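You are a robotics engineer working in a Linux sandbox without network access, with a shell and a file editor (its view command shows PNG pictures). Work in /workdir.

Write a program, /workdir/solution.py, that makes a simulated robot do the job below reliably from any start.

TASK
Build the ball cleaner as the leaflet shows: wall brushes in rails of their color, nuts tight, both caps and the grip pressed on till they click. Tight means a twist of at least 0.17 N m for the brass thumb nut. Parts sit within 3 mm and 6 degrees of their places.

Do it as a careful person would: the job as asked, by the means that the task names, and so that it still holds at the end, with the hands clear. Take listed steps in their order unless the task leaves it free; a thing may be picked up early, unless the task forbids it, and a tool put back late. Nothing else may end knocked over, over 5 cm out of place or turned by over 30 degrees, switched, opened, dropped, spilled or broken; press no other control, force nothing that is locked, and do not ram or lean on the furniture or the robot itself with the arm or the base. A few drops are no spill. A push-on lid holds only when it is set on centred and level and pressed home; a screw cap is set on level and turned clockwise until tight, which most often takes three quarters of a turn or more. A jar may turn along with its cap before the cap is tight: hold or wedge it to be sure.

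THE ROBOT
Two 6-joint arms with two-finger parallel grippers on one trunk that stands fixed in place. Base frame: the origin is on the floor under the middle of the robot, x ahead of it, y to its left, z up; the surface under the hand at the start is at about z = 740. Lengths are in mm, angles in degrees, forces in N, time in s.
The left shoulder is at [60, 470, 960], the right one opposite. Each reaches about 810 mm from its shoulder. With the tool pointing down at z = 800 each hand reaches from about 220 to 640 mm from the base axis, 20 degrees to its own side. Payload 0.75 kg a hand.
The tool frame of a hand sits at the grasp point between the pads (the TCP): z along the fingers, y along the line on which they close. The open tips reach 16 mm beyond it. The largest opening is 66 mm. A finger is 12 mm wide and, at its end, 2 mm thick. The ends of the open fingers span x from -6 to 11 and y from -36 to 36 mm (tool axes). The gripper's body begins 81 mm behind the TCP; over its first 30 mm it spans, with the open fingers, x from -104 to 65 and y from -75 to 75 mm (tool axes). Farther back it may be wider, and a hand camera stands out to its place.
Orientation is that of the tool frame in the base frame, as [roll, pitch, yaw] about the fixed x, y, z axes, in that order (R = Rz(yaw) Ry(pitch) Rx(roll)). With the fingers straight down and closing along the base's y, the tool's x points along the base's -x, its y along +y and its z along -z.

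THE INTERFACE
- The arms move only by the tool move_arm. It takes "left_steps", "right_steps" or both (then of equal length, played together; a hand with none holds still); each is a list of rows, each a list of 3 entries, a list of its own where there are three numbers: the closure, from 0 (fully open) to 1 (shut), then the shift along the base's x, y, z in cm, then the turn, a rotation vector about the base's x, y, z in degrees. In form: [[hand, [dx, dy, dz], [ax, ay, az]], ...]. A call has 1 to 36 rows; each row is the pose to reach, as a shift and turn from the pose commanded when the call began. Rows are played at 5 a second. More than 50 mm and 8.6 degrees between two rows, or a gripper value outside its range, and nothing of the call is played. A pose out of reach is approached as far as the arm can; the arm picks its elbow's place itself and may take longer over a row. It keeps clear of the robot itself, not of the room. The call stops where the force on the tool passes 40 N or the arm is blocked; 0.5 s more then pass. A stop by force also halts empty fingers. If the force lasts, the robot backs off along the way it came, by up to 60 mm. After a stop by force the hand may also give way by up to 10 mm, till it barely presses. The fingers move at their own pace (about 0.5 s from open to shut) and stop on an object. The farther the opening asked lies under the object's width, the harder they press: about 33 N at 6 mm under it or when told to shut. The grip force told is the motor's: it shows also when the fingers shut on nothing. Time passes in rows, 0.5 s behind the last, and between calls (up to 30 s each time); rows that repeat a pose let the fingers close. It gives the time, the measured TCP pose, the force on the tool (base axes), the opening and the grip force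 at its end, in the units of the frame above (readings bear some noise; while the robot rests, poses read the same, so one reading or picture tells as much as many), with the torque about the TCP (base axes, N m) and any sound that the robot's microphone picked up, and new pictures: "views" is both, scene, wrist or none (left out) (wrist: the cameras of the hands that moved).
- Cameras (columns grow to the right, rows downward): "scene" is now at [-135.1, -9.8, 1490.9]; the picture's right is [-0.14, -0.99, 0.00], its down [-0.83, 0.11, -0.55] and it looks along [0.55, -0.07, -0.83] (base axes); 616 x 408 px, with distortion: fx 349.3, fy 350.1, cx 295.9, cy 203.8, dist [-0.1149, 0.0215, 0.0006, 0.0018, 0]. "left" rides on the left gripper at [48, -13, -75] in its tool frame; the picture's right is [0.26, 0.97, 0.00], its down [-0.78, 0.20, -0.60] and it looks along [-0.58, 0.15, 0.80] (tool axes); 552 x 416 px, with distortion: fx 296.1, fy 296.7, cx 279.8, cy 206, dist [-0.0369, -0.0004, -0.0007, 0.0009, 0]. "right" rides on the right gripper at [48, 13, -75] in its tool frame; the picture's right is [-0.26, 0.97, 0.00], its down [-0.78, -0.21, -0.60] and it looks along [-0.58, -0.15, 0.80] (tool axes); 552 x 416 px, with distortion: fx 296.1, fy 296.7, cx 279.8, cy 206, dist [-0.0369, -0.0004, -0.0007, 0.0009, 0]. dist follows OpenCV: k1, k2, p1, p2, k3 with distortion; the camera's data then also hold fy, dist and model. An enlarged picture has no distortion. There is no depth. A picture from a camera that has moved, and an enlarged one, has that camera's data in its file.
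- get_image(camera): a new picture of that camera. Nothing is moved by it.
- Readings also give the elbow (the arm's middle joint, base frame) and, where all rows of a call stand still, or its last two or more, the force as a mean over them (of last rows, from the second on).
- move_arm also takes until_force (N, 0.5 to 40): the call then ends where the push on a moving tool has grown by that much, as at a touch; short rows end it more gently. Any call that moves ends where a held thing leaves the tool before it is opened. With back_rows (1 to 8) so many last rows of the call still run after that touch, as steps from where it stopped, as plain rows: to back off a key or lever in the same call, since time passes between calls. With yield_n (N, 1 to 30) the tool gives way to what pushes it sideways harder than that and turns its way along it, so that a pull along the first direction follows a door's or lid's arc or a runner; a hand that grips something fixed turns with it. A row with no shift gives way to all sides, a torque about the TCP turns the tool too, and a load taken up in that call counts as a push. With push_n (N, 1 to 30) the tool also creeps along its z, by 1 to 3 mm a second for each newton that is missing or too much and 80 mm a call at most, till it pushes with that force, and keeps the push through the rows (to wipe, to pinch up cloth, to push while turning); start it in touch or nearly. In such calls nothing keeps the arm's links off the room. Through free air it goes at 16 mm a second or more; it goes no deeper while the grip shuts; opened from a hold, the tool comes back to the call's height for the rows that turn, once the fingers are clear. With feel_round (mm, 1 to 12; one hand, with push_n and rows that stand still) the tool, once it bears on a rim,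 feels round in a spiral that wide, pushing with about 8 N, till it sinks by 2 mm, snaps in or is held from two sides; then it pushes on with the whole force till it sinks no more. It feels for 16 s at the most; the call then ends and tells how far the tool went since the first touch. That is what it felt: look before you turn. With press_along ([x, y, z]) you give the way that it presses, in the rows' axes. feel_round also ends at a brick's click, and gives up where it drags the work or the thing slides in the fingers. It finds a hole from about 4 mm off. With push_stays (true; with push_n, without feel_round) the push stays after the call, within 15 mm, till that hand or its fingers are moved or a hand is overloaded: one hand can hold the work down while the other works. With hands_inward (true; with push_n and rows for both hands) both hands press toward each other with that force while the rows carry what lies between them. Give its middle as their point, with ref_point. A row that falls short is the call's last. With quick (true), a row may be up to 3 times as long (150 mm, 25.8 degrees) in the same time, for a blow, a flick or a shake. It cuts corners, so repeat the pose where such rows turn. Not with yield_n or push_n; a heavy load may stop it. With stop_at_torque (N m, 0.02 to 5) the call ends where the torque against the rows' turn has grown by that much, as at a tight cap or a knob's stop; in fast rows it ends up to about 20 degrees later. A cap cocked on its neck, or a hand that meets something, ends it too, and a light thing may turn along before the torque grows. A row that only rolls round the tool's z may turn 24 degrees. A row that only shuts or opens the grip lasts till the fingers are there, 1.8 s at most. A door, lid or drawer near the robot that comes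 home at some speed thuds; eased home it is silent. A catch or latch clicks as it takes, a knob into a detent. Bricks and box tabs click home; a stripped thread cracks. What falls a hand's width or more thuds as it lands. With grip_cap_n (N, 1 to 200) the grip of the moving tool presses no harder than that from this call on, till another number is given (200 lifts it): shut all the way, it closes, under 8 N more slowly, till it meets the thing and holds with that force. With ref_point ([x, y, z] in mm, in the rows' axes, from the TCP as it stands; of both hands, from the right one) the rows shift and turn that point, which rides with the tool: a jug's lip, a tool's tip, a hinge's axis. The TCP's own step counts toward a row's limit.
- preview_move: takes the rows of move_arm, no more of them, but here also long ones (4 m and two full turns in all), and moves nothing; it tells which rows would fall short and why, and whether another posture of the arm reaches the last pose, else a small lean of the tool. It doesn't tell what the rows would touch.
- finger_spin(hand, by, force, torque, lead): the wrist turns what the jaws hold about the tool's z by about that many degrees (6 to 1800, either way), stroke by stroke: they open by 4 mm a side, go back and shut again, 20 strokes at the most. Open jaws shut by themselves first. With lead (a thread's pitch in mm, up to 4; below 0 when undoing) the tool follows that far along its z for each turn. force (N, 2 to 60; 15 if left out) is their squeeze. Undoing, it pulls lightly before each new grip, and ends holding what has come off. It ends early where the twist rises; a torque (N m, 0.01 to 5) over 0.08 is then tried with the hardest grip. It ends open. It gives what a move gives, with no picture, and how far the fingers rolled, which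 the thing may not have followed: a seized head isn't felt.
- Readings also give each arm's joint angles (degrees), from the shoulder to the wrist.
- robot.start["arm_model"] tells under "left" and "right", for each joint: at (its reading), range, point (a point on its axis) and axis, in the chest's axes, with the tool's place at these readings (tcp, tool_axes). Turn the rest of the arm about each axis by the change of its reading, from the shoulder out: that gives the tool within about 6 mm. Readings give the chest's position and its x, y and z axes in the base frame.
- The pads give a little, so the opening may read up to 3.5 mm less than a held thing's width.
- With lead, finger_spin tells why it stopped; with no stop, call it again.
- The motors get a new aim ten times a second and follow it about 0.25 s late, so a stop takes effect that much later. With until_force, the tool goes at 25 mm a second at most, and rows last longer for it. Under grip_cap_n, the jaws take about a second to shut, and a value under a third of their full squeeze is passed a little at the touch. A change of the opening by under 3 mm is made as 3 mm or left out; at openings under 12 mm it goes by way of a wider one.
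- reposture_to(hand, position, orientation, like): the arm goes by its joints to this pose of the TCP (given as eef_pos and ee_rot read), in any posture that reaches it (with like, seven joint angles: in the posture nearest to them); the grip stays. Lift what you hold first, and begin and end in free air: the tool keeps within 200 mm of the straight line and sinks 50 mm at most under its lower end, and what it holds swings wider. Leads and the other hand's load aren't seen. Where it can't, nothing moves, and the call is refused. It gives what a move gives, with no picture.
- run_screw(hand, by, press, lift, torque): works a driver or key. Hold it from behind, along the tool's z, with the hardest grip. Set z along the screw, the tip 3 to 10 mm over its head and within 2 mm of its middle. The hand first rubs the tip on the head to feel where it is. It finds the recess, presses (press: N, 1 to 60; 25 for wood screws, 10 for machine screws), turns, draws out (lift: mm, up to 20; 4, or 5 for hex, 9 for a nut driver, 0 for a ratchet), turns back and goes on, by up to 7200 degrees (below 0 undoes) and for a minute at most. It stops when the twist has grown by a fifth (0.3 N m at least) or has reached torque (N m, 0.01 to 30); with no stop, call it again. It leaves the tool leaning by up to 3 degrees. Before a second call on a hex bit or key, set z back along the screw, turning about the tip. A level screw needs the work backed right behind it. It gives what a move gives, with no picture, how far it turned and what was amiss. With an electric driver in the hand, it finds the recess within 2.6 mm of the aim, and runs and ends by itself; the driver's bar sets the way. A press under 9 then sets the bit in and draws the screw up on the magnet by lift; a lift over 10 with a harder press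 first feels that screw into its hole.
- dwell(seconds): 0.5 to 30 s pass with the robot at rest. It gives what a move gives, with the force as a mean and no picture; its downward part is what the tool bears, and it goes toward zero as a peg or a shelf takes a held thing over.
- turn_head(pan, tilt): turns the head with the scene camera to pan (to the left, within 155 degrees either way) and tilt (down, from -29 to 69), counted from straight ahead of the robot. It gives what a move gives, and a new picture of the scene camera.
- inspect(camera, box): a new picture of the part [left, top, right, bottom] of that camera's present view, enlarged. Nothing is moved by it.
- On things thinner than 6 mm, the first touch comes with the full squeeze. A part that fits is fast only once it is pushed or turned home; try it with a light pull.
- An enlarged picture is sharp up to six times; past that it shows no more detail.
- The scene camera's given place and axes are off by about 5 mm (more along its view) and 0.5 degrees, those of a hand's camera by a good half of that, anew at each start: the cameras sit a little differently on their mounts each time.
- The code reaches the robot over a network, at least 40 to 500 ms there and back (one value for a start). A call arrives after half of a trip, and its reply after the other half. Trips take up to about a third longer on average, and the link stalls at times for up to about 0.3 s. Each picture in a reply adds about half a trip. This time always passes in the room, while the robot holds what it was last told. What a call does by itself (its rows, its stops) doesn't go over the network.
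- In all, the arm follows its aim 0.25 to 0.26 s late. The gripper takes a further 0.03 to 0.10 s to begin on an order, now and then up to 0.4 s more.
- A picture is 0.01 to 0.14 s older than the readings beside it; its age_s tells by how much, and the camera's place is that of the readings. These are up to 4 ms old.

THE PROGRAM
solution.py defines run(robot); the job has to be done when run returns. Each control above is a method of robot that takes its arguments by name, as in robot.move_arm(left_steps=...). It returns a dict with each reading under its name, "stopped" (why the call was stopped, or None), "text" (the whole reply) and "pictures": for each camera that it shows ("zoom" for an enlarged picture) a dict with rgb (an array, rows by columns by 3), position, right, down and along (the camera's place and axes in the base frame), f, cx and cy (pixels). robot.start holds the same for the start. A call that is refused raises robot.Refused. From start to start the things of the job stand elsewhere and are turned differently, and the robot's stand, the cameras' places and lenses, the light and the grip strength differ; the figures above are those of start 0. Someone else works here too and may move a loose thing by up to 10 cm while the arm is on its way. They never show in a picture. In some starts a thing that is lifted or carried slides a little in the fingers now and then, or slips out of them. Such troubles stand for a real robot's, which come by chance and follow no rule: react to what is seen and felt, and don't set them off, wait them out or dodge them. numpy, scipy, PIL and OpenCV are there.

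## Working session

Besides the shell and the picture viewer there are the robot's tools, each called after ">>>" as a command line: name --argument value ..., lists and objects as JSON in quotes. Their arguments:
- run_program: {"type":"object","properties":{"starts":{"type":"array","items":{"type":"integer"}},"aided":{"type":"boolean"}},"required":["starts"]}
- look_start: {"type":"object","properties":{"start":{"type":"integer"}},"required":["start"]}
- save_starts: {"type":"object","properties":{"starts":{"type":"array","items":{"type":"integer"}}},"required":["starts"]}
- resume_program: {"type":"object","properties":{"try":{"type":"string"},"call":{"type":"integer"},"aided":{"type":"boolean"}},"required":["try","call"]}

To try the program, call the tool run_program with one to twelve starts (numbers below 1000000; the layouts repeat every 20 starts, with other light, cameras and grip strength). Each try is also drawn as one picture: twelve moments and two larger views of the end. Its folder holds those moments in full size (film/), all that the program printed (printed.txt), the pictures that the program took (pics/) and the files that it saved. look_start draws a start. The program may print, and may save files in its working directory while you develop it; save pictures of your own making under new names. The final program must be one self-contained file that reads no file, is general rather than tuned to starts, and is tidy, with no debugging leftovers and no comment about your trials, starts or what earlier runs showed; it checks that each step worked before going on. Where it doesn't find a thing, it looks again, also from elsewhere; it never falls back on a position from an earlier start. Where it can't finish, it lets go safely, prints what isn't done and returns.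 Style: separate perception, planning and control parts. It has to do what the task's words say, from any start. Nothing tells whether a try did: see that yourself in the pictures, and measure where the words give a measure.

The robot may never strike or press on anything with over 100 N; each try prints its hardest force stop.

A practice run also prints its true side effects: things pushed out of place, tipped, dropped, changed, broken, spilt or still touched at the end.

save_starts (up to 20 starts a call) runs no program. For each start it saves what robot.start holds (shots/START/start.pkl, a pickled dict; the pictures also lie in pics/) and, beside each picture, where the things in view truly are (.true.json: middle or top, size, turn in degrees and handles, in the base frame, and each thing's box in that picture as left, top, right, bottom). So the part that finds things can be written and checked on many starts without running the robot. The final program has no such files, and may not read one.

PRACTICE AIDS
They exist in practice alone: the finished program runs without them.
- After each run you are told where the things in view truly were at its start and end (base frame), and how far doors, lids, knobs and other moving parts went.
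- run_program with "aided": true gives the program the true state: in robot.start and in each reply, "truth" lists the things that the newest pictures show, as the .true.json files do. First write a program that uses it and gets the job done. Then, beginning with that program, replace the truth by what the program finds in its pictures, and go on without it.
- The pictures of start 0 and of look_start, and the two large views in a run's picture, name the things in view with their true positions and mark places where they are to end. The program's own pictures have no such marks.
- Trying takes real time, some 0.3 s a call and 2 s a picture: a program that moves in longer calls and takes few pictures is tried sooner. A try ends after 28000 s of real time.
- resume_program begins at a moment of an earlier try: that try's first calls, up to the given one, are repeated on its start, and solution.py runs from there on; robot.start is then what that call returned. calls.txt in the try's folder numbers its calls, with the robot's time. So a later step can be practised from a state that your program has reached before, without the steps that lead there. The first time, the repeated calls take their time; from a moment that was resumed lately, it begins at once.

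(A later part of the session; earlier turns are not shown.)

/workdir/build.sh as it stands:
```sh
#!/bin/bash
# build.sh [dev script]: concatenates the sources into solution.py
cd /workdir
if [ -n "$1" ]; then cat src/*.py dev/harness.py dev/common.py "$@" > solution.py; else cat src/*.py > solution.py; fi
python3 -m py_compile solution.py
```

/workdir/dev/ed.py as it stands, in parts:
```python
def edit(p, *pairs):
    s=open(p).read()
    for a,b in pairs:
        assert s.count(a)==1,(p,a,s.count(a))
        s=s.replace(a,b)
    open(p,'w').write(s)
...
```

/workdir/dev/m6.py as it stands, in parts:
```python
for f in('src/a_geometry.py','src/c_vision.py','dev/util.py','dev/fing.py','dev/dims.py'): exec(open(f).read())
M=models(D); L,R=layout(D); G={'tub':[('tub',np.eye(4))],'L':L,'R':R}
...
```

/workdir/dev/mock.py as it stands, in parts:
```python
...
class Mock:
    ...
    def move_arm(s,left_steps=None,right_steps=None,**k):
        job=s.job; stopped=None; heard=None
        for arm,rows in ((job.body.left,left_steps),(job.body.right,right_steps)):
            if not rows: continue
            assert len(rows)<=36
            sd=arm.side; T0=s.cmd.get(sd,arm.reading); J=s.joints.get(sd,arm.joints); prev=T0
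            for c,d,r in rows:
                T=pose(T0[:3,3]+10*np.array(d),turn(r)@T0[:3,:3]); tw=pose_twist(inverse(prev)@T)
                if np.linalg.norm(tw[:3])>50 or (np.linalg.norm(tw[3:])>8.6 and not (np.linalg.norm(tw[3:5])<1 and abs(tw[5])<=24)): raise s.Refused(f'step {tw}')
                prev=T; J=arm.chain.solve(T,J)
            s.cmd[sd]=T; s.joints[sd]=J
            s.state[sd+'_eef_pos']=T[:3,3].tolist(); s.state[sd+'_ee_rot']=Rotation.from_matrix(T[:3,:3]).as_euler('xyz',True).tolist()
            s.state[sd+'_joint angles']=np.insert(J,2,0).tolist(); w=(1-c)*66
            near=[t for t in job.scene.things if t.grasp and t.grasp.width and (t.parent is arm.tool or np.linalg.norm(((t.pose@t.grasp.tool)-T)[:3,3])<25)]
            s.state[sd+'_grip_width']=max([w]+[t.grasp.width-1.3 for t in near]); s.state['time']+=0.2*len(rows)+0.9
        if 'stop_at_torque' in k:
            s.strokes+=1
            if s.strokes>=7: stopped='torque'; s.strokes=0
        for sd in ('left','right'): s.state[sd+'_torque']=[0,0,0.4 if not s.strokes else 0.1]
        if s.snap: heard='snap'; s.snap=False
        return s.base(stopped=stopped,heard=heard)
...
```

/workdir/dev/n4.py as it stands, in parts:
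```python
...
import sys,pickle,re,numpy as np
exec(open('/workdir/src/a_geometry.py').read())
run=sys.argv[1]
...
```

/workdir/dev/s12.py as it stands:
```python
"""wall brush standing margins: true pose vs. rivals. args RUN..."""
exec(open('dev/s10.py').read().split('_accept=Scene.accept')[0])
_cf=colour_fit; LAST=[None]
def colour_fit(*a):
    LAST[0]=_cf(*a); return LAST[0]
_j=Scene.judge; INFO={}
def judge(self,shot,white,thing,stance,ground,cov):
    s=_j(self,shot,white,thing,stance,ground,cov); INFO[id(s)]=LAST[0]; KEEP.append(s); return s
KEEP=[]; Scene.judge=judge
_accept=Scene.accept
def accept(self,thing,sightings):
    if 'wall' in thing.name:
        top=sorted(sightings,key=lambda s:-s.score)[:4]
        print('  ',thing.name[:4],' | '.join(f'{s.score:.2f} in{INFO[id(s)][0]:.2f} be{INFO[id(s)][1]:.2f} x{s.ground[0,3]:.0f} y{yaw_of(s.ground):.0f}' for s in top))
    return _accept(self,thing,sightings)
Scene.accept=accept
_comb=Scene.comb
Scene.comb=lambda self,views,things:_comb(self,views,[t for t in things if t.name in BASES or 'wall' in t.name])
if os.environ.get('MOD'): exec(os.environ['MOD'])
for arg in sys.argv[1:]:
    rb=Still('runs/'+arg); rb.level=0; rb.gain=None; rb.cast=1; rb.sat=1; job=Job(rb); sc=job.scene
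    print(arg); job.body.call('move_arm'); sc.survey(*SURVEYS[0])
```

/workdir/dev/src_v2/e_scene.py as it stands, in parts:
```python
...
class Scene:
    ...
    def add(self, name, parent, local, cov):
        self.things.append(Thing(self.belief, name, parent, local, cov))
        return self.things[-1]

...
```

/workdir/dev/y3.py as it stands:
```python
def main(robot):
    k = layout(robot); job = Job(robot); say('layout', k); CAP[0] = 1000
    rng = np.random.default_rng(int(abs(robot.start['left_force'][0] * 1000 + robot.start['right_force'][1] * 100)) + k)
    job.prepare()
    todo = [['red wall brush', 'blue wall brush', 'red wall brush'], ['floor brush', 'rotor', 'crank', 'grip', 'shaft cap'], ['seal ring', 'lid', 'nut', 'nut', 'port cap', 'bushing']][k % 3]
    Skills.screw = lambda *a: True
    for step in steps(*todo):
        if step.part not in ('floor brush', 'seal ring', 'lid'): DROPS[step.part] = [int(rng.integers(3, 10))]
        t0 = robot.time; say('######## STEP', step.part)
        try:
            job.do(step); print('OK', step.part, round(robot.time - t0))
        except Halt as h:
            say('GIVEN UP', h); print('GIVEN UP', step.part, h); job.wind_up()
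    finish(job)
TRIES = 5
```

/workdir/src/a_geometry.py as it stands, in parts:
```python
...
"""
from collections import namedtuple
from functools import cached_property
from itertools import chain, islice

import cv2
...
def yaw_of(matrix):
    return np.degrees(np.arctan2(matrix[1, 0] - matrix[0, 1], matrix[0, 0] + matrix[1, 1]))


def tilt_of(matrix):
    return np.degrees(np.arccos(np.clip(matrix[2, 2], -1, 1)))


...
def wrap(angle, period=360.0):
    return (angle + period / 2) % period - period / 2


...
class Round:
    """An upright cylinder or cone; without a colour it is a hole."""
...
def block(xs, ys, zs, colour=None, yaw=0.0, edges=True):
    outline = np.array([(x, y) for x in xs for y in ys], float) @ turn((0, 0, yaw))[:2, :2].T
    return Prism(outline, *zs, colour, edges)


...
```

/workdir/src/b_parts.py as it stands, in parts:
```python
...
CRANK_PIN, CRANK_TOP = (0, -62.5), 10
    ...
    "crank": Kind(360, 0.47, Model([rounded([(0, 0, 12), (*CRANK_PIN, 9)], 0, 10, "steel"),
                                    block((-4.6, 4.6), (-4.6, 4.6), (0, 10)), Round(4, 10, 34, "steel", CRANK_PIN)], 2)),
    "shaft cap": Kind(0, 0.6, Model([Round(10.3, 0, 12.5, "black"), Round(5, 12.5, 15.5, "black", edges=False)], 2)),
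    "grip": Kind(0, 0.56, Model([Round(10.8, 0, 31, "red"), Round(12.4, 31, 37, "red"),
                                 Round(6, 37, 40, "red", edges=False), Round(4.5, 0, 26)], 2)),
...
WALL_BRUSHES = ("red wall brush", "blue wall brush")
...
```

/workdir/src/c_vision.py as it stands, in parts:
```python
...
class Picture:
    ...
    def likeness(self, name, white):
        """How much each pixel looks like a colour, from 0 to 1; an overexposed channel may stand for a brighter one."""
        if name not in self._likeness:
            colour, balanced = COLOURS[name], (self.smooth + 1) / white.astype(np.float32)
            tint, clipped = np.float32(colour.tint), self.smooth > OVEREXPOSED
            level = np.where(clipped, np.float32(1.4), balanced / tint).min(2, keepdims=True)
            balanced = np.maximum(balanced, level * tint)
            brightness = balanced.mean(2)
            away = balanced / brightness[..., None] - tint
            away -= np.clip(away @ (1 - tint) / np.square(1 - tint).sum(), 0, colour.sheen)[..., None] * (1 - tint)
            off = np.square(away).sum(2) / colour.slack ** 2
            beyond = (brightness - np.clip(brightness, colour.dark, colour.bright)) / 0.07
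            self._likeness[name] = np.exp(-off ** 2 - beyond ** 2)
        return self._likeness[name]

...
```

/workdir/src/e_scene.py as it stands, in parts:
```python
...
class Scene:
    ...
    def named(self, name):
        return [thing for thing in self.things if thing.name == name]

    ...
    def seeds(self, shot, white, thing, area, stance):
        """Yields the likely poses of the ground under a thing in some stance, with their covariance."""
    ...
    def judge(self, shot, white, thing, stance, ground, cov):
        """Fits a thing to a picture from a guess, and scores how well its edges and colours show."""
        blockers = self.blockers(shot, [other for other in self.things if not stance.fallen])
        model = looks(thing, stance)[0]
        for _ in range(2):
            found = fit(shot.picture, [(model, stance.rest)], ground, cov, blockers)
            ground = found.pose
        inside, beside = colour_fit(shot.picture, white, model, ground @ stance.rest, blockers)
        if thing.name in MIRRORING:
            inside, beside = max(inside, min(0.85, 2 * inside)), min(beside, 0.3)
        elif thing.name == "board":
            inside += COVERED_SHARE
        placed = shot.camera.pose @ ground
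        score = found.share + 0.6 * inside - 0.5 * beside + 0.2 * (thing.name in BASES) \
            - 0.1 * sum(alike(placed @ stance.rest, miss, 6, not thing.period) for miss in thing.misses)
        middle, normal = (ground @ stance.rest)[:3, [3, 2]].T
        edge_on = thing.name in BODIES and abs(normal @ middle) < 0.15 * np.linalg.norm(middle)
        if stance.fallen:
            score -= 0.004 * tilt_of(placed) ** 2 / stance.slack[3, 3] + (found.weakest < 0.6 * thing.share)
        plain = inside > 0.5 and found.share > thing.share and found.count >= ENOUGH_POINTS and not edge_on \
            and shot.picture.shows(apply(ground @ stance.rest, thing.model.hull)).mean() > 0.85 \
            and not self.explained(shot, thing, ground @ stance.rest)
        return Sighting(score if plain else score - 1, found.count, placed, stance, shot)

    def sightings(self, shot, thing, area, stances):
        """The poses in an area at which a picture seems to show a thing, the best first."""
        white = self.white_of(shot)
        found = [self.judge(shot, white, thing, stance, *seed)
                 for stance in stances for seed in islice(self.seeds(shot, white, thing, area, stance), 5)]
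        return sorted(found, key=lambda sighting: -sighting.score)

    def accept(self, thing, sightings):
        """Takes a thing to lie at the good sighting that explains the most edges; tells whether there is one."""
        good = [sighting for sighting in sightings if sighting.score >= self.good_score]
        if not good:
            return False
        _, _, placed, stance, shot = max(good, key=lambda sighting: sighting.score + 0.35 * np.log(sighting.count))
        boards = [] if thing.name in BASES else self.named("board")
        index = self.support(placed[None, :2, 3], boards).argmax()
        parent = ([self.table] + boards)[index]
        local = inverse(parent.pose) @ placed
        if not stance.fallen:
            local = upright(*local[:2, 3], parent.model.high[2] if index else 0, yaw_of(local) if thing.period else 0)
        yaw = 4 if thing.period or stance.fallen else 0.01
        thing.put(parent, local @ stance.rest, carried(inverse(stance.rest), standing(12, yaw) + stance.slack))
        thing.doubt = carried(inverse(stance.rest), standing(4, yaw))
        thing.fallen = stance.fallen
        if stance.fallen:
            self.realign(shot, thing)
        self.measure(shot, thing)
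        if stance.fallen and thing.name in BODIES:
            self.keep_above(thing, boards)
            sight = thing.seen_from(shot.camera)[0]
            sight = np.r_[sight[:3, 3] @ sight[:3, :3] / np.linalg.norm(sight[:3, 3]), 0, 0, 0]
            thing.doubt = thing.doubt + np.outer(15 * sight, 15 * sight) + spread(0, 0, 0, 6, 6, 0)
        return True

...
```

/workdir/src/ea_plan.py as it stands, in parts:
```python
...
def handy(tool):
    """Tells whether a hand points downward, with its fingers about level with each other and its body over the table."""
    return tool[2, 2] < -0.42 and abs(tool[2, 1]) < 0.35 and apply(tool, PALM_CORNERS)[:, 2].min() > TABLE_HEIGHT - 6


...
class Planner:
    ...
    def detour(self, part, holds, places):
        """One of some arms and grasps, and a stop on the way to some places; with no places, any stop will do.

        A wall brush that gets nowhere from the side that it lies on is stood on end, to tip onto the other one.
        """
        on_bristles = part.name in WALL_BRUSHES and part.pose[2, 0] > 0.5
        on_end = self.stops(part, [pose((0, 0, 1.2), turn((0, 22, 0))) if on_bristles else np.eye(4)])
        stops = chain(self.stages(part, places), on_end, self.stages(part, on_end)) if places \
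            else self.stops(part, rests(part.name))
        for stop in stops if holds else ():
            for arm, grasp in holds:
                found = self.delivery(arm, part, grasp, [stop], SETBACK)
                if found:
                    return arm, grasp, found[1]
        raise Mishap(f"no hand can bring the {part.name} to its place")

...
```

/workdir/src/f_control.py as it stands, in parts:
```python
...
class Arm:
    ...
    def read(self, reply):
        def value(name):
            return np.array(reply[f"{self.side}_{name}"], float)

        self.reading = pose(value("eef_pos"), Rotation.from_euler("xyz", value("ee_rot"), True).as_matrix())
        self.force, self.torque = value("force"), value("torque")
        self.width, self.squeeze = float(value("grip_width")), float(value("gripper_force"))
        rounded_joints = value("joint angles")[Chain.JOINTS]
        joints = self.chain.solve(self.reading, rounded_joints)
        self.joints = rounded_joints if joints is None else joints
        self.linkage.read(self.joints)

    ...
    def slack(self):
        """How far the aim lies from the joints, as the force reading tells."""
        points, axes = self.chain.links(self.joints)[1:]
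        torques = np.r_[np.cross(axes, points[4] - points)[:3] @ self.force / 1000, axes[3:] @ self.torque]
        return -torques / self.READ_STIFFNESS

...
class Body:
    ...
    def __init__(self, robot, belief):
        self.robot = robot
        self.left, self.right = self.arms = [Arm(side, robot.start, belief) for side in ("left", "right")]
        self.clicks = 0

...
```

```bash
cd /workdir; cp -r src /tmp/src_033; python3 - <<'EOF'
exec(open('dev/ed.py').read())
edit('src/c_vision.py',("""            away -= np.clip(away @ (1 - tint) / np.square(1 - tint).sum(), 0, colour.sheen)[..., None] * (1 - tint)
""","""            paled = np.clip(away @ (1 - tint) / np.square(1 - tint).sum(), 0, colour.sheen * (brightness > 0.35))
            away -= paled[..., None] * (1 - tint)
"""))
edit('src/e_scene.py',("""            score -= 0.004 * tilt_of(placed) ** 2 / stance.slack[3, 3] + (found.weakest < 0.6 * thing.share)
""","""            score -= 0.004 * tilt_of(placed) ** 2 / stance.slack[3, 3] + (found.weakest < 0.6 * thing.share)
        elif thing.name in WALL_BRUSHES:
            # Their holders stand square to the board.
            score += 0.1 * any(abs(wrap(yaw_of(placed) - yaw_of(board.pose), 180)) < 6 for board in self.named("board"))
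"""),("""        _, _, placed, stance, shot = max(good, key=lambda sighting: sighting.score + 0.35 * np.log(sighting.count))
""","""        worth = 0.35 * any(sighting.stance.fallen for sighting in good)
        _, _, placed, stance, shot = max(good, key=lambda sighting: sighting.score + worth * np.log(sighting.count))
"""),("""Takes a thing to lie at the good sighting that explains the most edges; tells whether there is one.\"\"\"""",
"""Takes a thing to lie at the best of some sightings if one is good; tells whether it is.

        Between stances, it also counts how many edges each of them explains.
        \"\"\""""))
EOF
A=$(ls runs | grep -E '^(029)'); B=$(ls runs | grep -E '^(032)'); (OMP_NUM_THREADS=1 python3 dev/s12.py $A > /tmp/a.txt 2>&1 &) ; OMP_NUM_THREADS=1 python3 dev/s12.py $B > /tmp/b.txt 2>&1; sleep 10; cat /tmp/a.txt /tmp/b.txt | awk '/^0/{n=0;printf "\n%s",$1;next}{n++; if(n>=3){split($0,p,"|"); printf " || %s | %s",p[1],p[2]}}' | sed 's/ in[0-9.]* be[0-9.]*//g; s/  */ /g'
```

```text
029_start319 || red 1.23 x606 y2 | 1.02 x609 y16 || blue 1.29 x535 y2 | 1.29 x536 y3 
029_start324 || red 1.26 x603 y2 | 1.22 x609 y4 || blue 1.33 x673 y2 | 1.33 x673 y2 
029_start326 || red 1.34 x605 y2 | 1.09 x615 y12 || blue 1.38 x676 y2 | 1.14 x679 y14 
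029_start336 || red 1.21 x598 y3 | 1.06 x602 y19 || blue 1.31 x527 y3 | 0.89 x543 y-75 
029_start345 || red 1.23 x595 y2 | 1.06 x600 y19 || blue 1.35 x665 y3 | 1.10 x668 y16 
029_start347 || red 1.29 x611 y2 | 1.04 x622 y16 || blue 1.32 x540 y2 | 1.32 x540 y3 
029_start353 || red 1.22 x595 y3 | 1.02 x603 y12 || blue 1.31 x525 y3 | 1.05 x528 y15 
029_start355 || red 1.23 x608 y2 | 1.07 x611 y16 || blue 1.30 x538 y2 | 1.00 x547 y17 
029_start376 || red 1.26 x467 y3 | 1.14 x468 y14 || blue 1.34 x538 y3 | 1.34 x537 y3 
029_start387 || red 1.21 x607 y1 | 1.06 x611 y17 || blue 1.35 x676 y3 | 1.12 x679 y13 
029_start396 || red 1.29 x603 y3 | 1.02 x613 y15 || blue 1.34 x532 y3 | 1.18 x535 y12 
029_start397 || red 1.30 x607 y2 | 1.12 x612 y18 || blue 1.37 x537 y2 | 1.36 x537 y2 
032_start140 || red 1.26 x604 y3 | 1.04 x608 y18 || blue 1.31 x534 y2 | 1.02 x540 y22 
032_start141 || red 1.24 x610 y3 | 1.07 x615 y20 || blue 1.34 x540 y3 | 1.34 x540 y3 
032_start142 || red 1.25 x595 y3 | 1.09 x600 y18 || blue 1.32 x665 y4 | 1.30 x664 y4 
032_start143 || red 1.26 x602 y3 | 1.24 x602 y4 || blue 1.33 x672 y3 | 1.14 x675 y16 
032_start144 || red 1.24 x597 y1 | 1.07 x601 y17 || blue 1.33 x667 y2 | 1.30 x667 y2 
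032_start145 || red 1.17 x610 y2 | 1.02 x626 y-75 || blue 1.23 x540 y2 | 1.22 x540 y2 
032_start146 || red 1.33 x606 y2 | 1.13 x610 y17 || blue 1.29 x535 y2 | 1.16 x538 y12 
032_start147 || red 1.18 x604 y2 | 0.96 x615 y12 || blue 1.33 x674 y2 | 0.81 x680 y-38 
032_start148 || red 1.26 x611 y2 | 1.05 x616 y19 || blue 1.27 x541 y3 | 1.13 x544 y13 
032_start149 || red 1.14 x600 y3 | 0.98 x616 y-75 || blue 1.30 x669 y3 | 1.30 x669 y2 
032_start150 || red 1.26 x589 y1 | 1.06 x599 y15 || blue 1.33 x519 y1 | 1.32 x519 y2 
032_start152 || red 1.33 x602 y4 | 1.07 x611 y11 || blue 1.37 x531 y4 | 1.37 x531 y3 
```

```bash
cd /workdir; python3 - <<'EOF'
exec(open('dev/ed.py').read())
edit('src/a_geometry.py',("from collections import namedtuple\nfrom functools import cached_property\nfrom itertools import chain, islice\n","import itertools\nfrom collections import namedtuple\nfrom functools import cached_property\n"))
edit('src/e_scene.py',("""        found = [self.judge(shot, white, thing, stance, *seed)
                 for stance in stances for seed in islice(self.seeds(shot, white, thing, area, stance), 5)]
""","""        found = [self.judge(shot, white, thing, stance, *seed) for stance in stances
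                 for seed in itertools.islice(self.seeds(shot, white, thing, area, stance), 5)]
"""))
edit('src/ea_plan.py',("stops = chain(self.stages","stops = itertools.chain(self.stages"),
('''"""Tells whether a hand points downward, with its fingers about level with each other and its body over the table."""''','''"""Tells whether a hand points downward, with its fingers about equally high and its body over the table."""'''))
edit('src/b_parts.py',("""                                    block((-4.6, 4.6), (-4.6, 4.6), (0, 10)), Round(4, 10, 34, "steel", CRANK_PIN)], 2)),
""","""                                    block((-4.6, 4.6), (-4.6, 4.6), (0, 10)),
                                    Round(4, 10, 34, "steel", CRANK_PIN)], 2)),
"""))
EOF
./build.sh; awk 'length>120{print FILENAME": "FNR": "length}' solution.py
python3 - <<'EOF'
import ast,re,collections
src=open('/workdir/solution.py').read(); t=ast.parse(src)
loads=collections.Counter()
for n in ast.walk(t):
    if isinstance(n,ast.Name) and isinstance(n.ctx,ast.Load): loads[n.id]+=1
    if isinstance(n,ast.Attribute) and isinstance(n.ctx,ast.Load): loads[n.attr]+=1
defs=set()
for n in ast.walk(t):
    if isinstance(n,(ast.FunctionDef,ast.ClassDef)): defs.add(n.name)
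    if isinstance(n,ast.Name) and isinstance(n.ctx,ast.Store): defs.add(n.id)
    if isinstance(n,ast.Attribute) and isinstance(n.ctx,ast.Store): defs.add(n.attr)
    if isinstance(n,ast.alias): defs.add((n.asname or n.name).split('.')[0])
print('unused',[d for d in defs if not loads[d]])
import builtins
args={a.arg for n in ast.walk(t) if isinstance(n,ast.arguments) for a in n.args+n.kwonlyargs+([n.vararg] if n.vararg else [])+([n.kwarg] if n.kwarg else [])}
exc={n.name for n in ast.walk(t) if isinstance(n,ast.ExceptHandler)}
print('undefined',{n.id for n in ast.walk(t) if isinstance(n,ast.Name) and isinstance(n.ctx,ast.Load)}-defs-args-exc-set(dir(builtins)))
for f in ast.walk(t):
    if isinstance(f,ast.FunctionDef):
        used={n.id for n in ast.walk(f) if isinstance(n,ast.Name) and isinstance(n.ctx,ast.Load)}
        st={n.id for n in ast.walk(f) if isinstance(n,ast.Name) and isinstance(n.ctx,ast.Store)}|{a.arg for a in f.args.args}
        u=st-used-{'_','self'}
        if u: print(f.name,u)
EOF
head -30 dev/h5.py; head -20 dev/p6.py
```

```text
unused ['__len__', '_', 'right', 'run', 'left', 'squeeze']
undefined set()
flanks {'step'}
edges {'eye'}
# all forced drops of a wide part: python3 dev/h5.py NAME RUN ...   (first view, and the false-positive scores of the tiles)
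import time,ast
src=open('/workdir/dev/h1.py').read(); exec(src[:src.index("if __name__")])
name=sys.argv[1]; tiles='-t' in sys.argv
for d in [a for a in sys.argv[2:] if a!='-t']:
    lines=open(f'runs/{d}/say.txt').read().splitlines(); i=[k for k,l in enumerate(lines) if 'DEV DROP '+name in l]
    if not i: continue
    lines=lines[i[0]:]; n0=int(re.match(r'\[(\d+)',[l for l in lines if 'SURVEY' in l][0])[1]); D,M=load('runs/'+d)
    hunts=[l for l in lines if 'HUNT '+name in l]; x,y=map(float,re.search(r'HUNT [a-z ]+\[ *(\S+) +(\S+?) *\]',hunts[0]).groups())
    tr=[l for l in lines if 'TRUE' in l]; tr=ast.literal_eval(tr[0][tr[0].index('{'):]) if tr else {}
    views=[(n0+1,Area(np.array([x,y]),(130,130)))]
    if tiles:
        views=[(int(re.match(r'\[(\d+)',a)[1])+1,t) for a,t in zip(hunts,TILES) if ' False ' in a][:6]
    for n,area in views:
        job=scene_at(D,M,n,name); sc=job.scene; thing=[t for t in sc.kit if t.name==name][0]
        for t in sc.things:
            if t.name in ('floor brush','rotor','seal ring') and np.linalg.norm((t.pose-sc.tub.pose)[:2,3])<30: t.parent=sc.tub; t.local=inverse(sc.tub.pose)@sc.table.pose@t.local
        shot=Shot(picture(M,n),sc.head); t0=time.time(); sc.good_score=0.84
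        found=sc.sightings(shot,thing,area,all_stances(thing)); P=lambda s:(s.ground@s.stance.rest)
        other=[s for s in found if np.linalg.norm((P(s)-P(found[0]))[:2,3])>25]
        txt=f'{d} {n} {time.time()-t0:.0f}s '+' | '.join(f"{s.score:.2f} {P(s)[:3,3].round()} t{tilt_of(P(s)):.0f}" for s in found[:1]+other[:1])
        if sc.accept(thing,found): txt+=f'  -> {apply(thing.pose,(thing.model.low+thing.model.high)/2).round()} y{yaw_of(thing.pose):.0f} t{tilt_of(thing.pose):.0f}'
        print(txt,'TRUE',tr.get('centre'),tr.get('yaw',0)+90,tr.get('tilt'),flush=True)
# how often a fallen part can be taken at all: python3 dev/p6.py COUNT only [patch.py]
exec('\n'.join(open('dev/p1.py').read().split('\n')[:50]))
if sys.argv[3:]: exec(open(sys.argv[3]).read())
def fallen(job,part,home,rest,rng):
    sc=job.scene
    while True:
        s=0.04 if rng.random()<0.5 else rng.uniform(0,0.5); spot=home[:2,3]*(1-s)+s*np.array([290,-36])+rng.normal(0,28,2)
        part.put(None,home,tiny)
        T=upright(*spot,0,rng.uniform(0,360))@rest; pts=apply(T,part.model.points)
        h=sc.support(pts[:,:2],sc.bearers).max(0)
        if np.ptp(h)>2: continue
        T=lifted(T,h.max()); pts=apply(T,part.model.points)
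        if any(o.name!='board' and np.any(np.all((apply(inverse(o.pose),pts)>o.model.low)&(apply(inverse(o.pose),pts)<o.model.high),axis=1)) for o in sc.things): continue
        part.put(sc.table,inverse(sc.table.pose)@T,tiny); return
def sweep_parts(test,count,only):
    job=setup(); sc=job.scene; P=job.planner; tub=sc.tub; tub.put(sc.table,upright(290,-36,0,5),tiny); rng=np.random.default_rng(1)
    for step in LEAFLET:
        part=max([p for p in sc.named(step.part) if not p.rides_on(tub)],key=lambda p:p.pose[0,3]); home=part.local.copy()
        for rest in rests(part.name) if any(o in part.name for o in only.split(',')) else ():
            res=[]; t=time.time()
```

```bash
cd /workdir; grep -n "squeeze\|body\.left\|body\.right" dev/harness.py dev/common.py dev/y2.py dev/y3.py dev/y4.py dev/mock.py dev/h1.py dev/p1.py | cut -c1-200; python3 - <<'EOF'
exec(open('dev/ed.py').read())
edit('src/f_control.py',("        self.left, self.right = self.arms = [Arm","        self.arms = [Arm"),
("""        self.width, self.squeeze = float(value("grip_width")), float(value("gripper_force"))
""","""        self.width = float(value("grip_width"))
"""))
EOF
sed -i 's/job.body.left,/job.body.arms[0],/; s/job.body.right,/job.body.arms[1],/' dev/mock.py; ./build.sh; python3 dev/mock.py | tail -2; R=$(ls runs | grep ^031); (OMP_NUM_THREADS=1 python3 dev/h5.py lid $R > /tmp/a.txt 2>&1 &); OMP_NUM_THREADS=1 timeout 500 python3 dev/h5.py "seal ring" $R | cut -c1-200; cut -c1-200 /tmp/a.txt
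```

```text
dev/common.py:10:    _grip(self, a, opening); say('grip', a.side, a.opening, '->', a.width, a.squeeze, a.force)
dev/common.py:18:    r = _roll(self, a, angle, *b, **k); say('  ROLL to', round(angle, 1), 'STOP' if r else '', 'J7', a.joints[5].round(1), 'aim', a.aim[5].round(1), 'pos', a.tool.pose[:3, 3].round(1)
dev/mock.py:13:        for arm,rows in ((job.body.left,left_steps),(job.body.right,right_steps)):
The ball cleaner is built.
robot time 826 cpu 8
031_start112 102 2s 1.24 [594. 345. 760.] t0 | -0.28 [571. 336. 777.] t5  -> [604. 345. 762.] y2 t0 TRUE [599.0, 346.0, 767.0] 2.0 0
031_start113 103 21s 1.13 [340. -24. 806.] t42 | -0.29 [296. -45. 812.] t0  -> [349. -22. 802.] y7 t42 TRUE [350.0, -19.0, 804.0] 11.0 42
031_start116 109 28s 1.24 [362.  16. 785.] t39 | -0.22 [288. -41. 812.] t0  -> [370.  14. 784.] y-14 t39 TRUE [364.0, 16.0, 788.0] -7.0 39
031_start117 104 2s 1.27 [605. 342. 760.] t1 | -0.25 [571. 329. 788.] t5  -> [614. 344. 762.] y1 t1 TRUE [607.0, 348.0, 766.0] 1.0 2
031_start119 107 22s 1.14 [337. -17. 805.] t41 | -0.28 [291. -40. 813.] t0  -> [345. -16. 802.] y6 t41 TRUE [346.0, -15.0, 804.0] 11.0 41
031_start120 101 7s 1.26 [458.  63. 741.] t4 | -0.23 [297. -44. 813.] t0  -> [468.  64. 747.] y5 t4 TRUE [466.0, 61.0, 748.0] 4.0 4
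031_start121 101 22s 1.19 [375.  20. 784.] t38 | -0.25 [293. -36. 812.] t0  -> [384.  18. 783.] y-6 t38 TRUE [385.0, 20.0, 786.0] 0.0 38
031_start122 102 7s 1.26 [448.  65. 740.] t4 | 0.79 [409.  54. 786.] t4  -> [458.  65. 747.] y3 t4 TRUE [453.0, 64.0, 748.0] 3.0 4
031_start112 145 7s 1.30 [ 510. -190.  766.] t3 | -0.37 [316. -37. 774.] t32  -> [ 515. -191.  769.] y2 t2 TRUE [526.0, -184.0, 774.0] 3.0 2
031_start113 150 7s 1.14 [ 380. -137.  794.] t33 | -0.39 [ 369. -104.  780.] t57  -> [ 392. -139.  797.] y5 t33 TRUE [396.0, -133.0, 796.0] 0.0 34
031_start117 150 4s 1.30 [ 587. -330.  759.] t7 | -1.63 [ 405. -106.  822.] t31  -> [ 598. -330.  767.] y-0 t7 TRUE [603.0, -321.0, 766.0] 1.0 7
031_start119 159 7s 1.17 [ 466. -128.  760.] t11 | 0.71 [ 404. -119.  810.] t49  -> [ 476. -125.  768.] y7 t11 TRUE [482.0, -122.0, 768.0] 7.0 11
031_start120 145 7s 1.09 [ 386. -130.  797.] t34 | 0.56 [ 367. -108.  819.] t43  -> [ 399. -132.  799.] y5 t34 TRUE [397.0, -132.0, 796.0] 0.0 34
031_start121 176 6s 0.15 [ 379. -132.  795.] t32 | -0.44 [ 422. -102.  795.] t43 TRUE [397.0, -128.0, 795.0] 10.0 32
031_start122 146 6s 1.15 [ 362. -113.  801.] t46 | -0.19 [310. -48. 780.] t28  -> [ 375. -111.  804.] y30 t46 TRUE [381.0, -108.0, 799.0] 23.0 46
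```

```bash
cd /workdir; sed -i 's/a.width, a.squeeze, a.force/a.width, a.force/' dev/common.py; ./build.sh; grep -c "" solution.py; grep -n "truth\|open(\|DROPS" solution.py | head; cp solution.py /tmp/solution_033.py; cp -r src /tmp/src_033b
```

```text
2464
```

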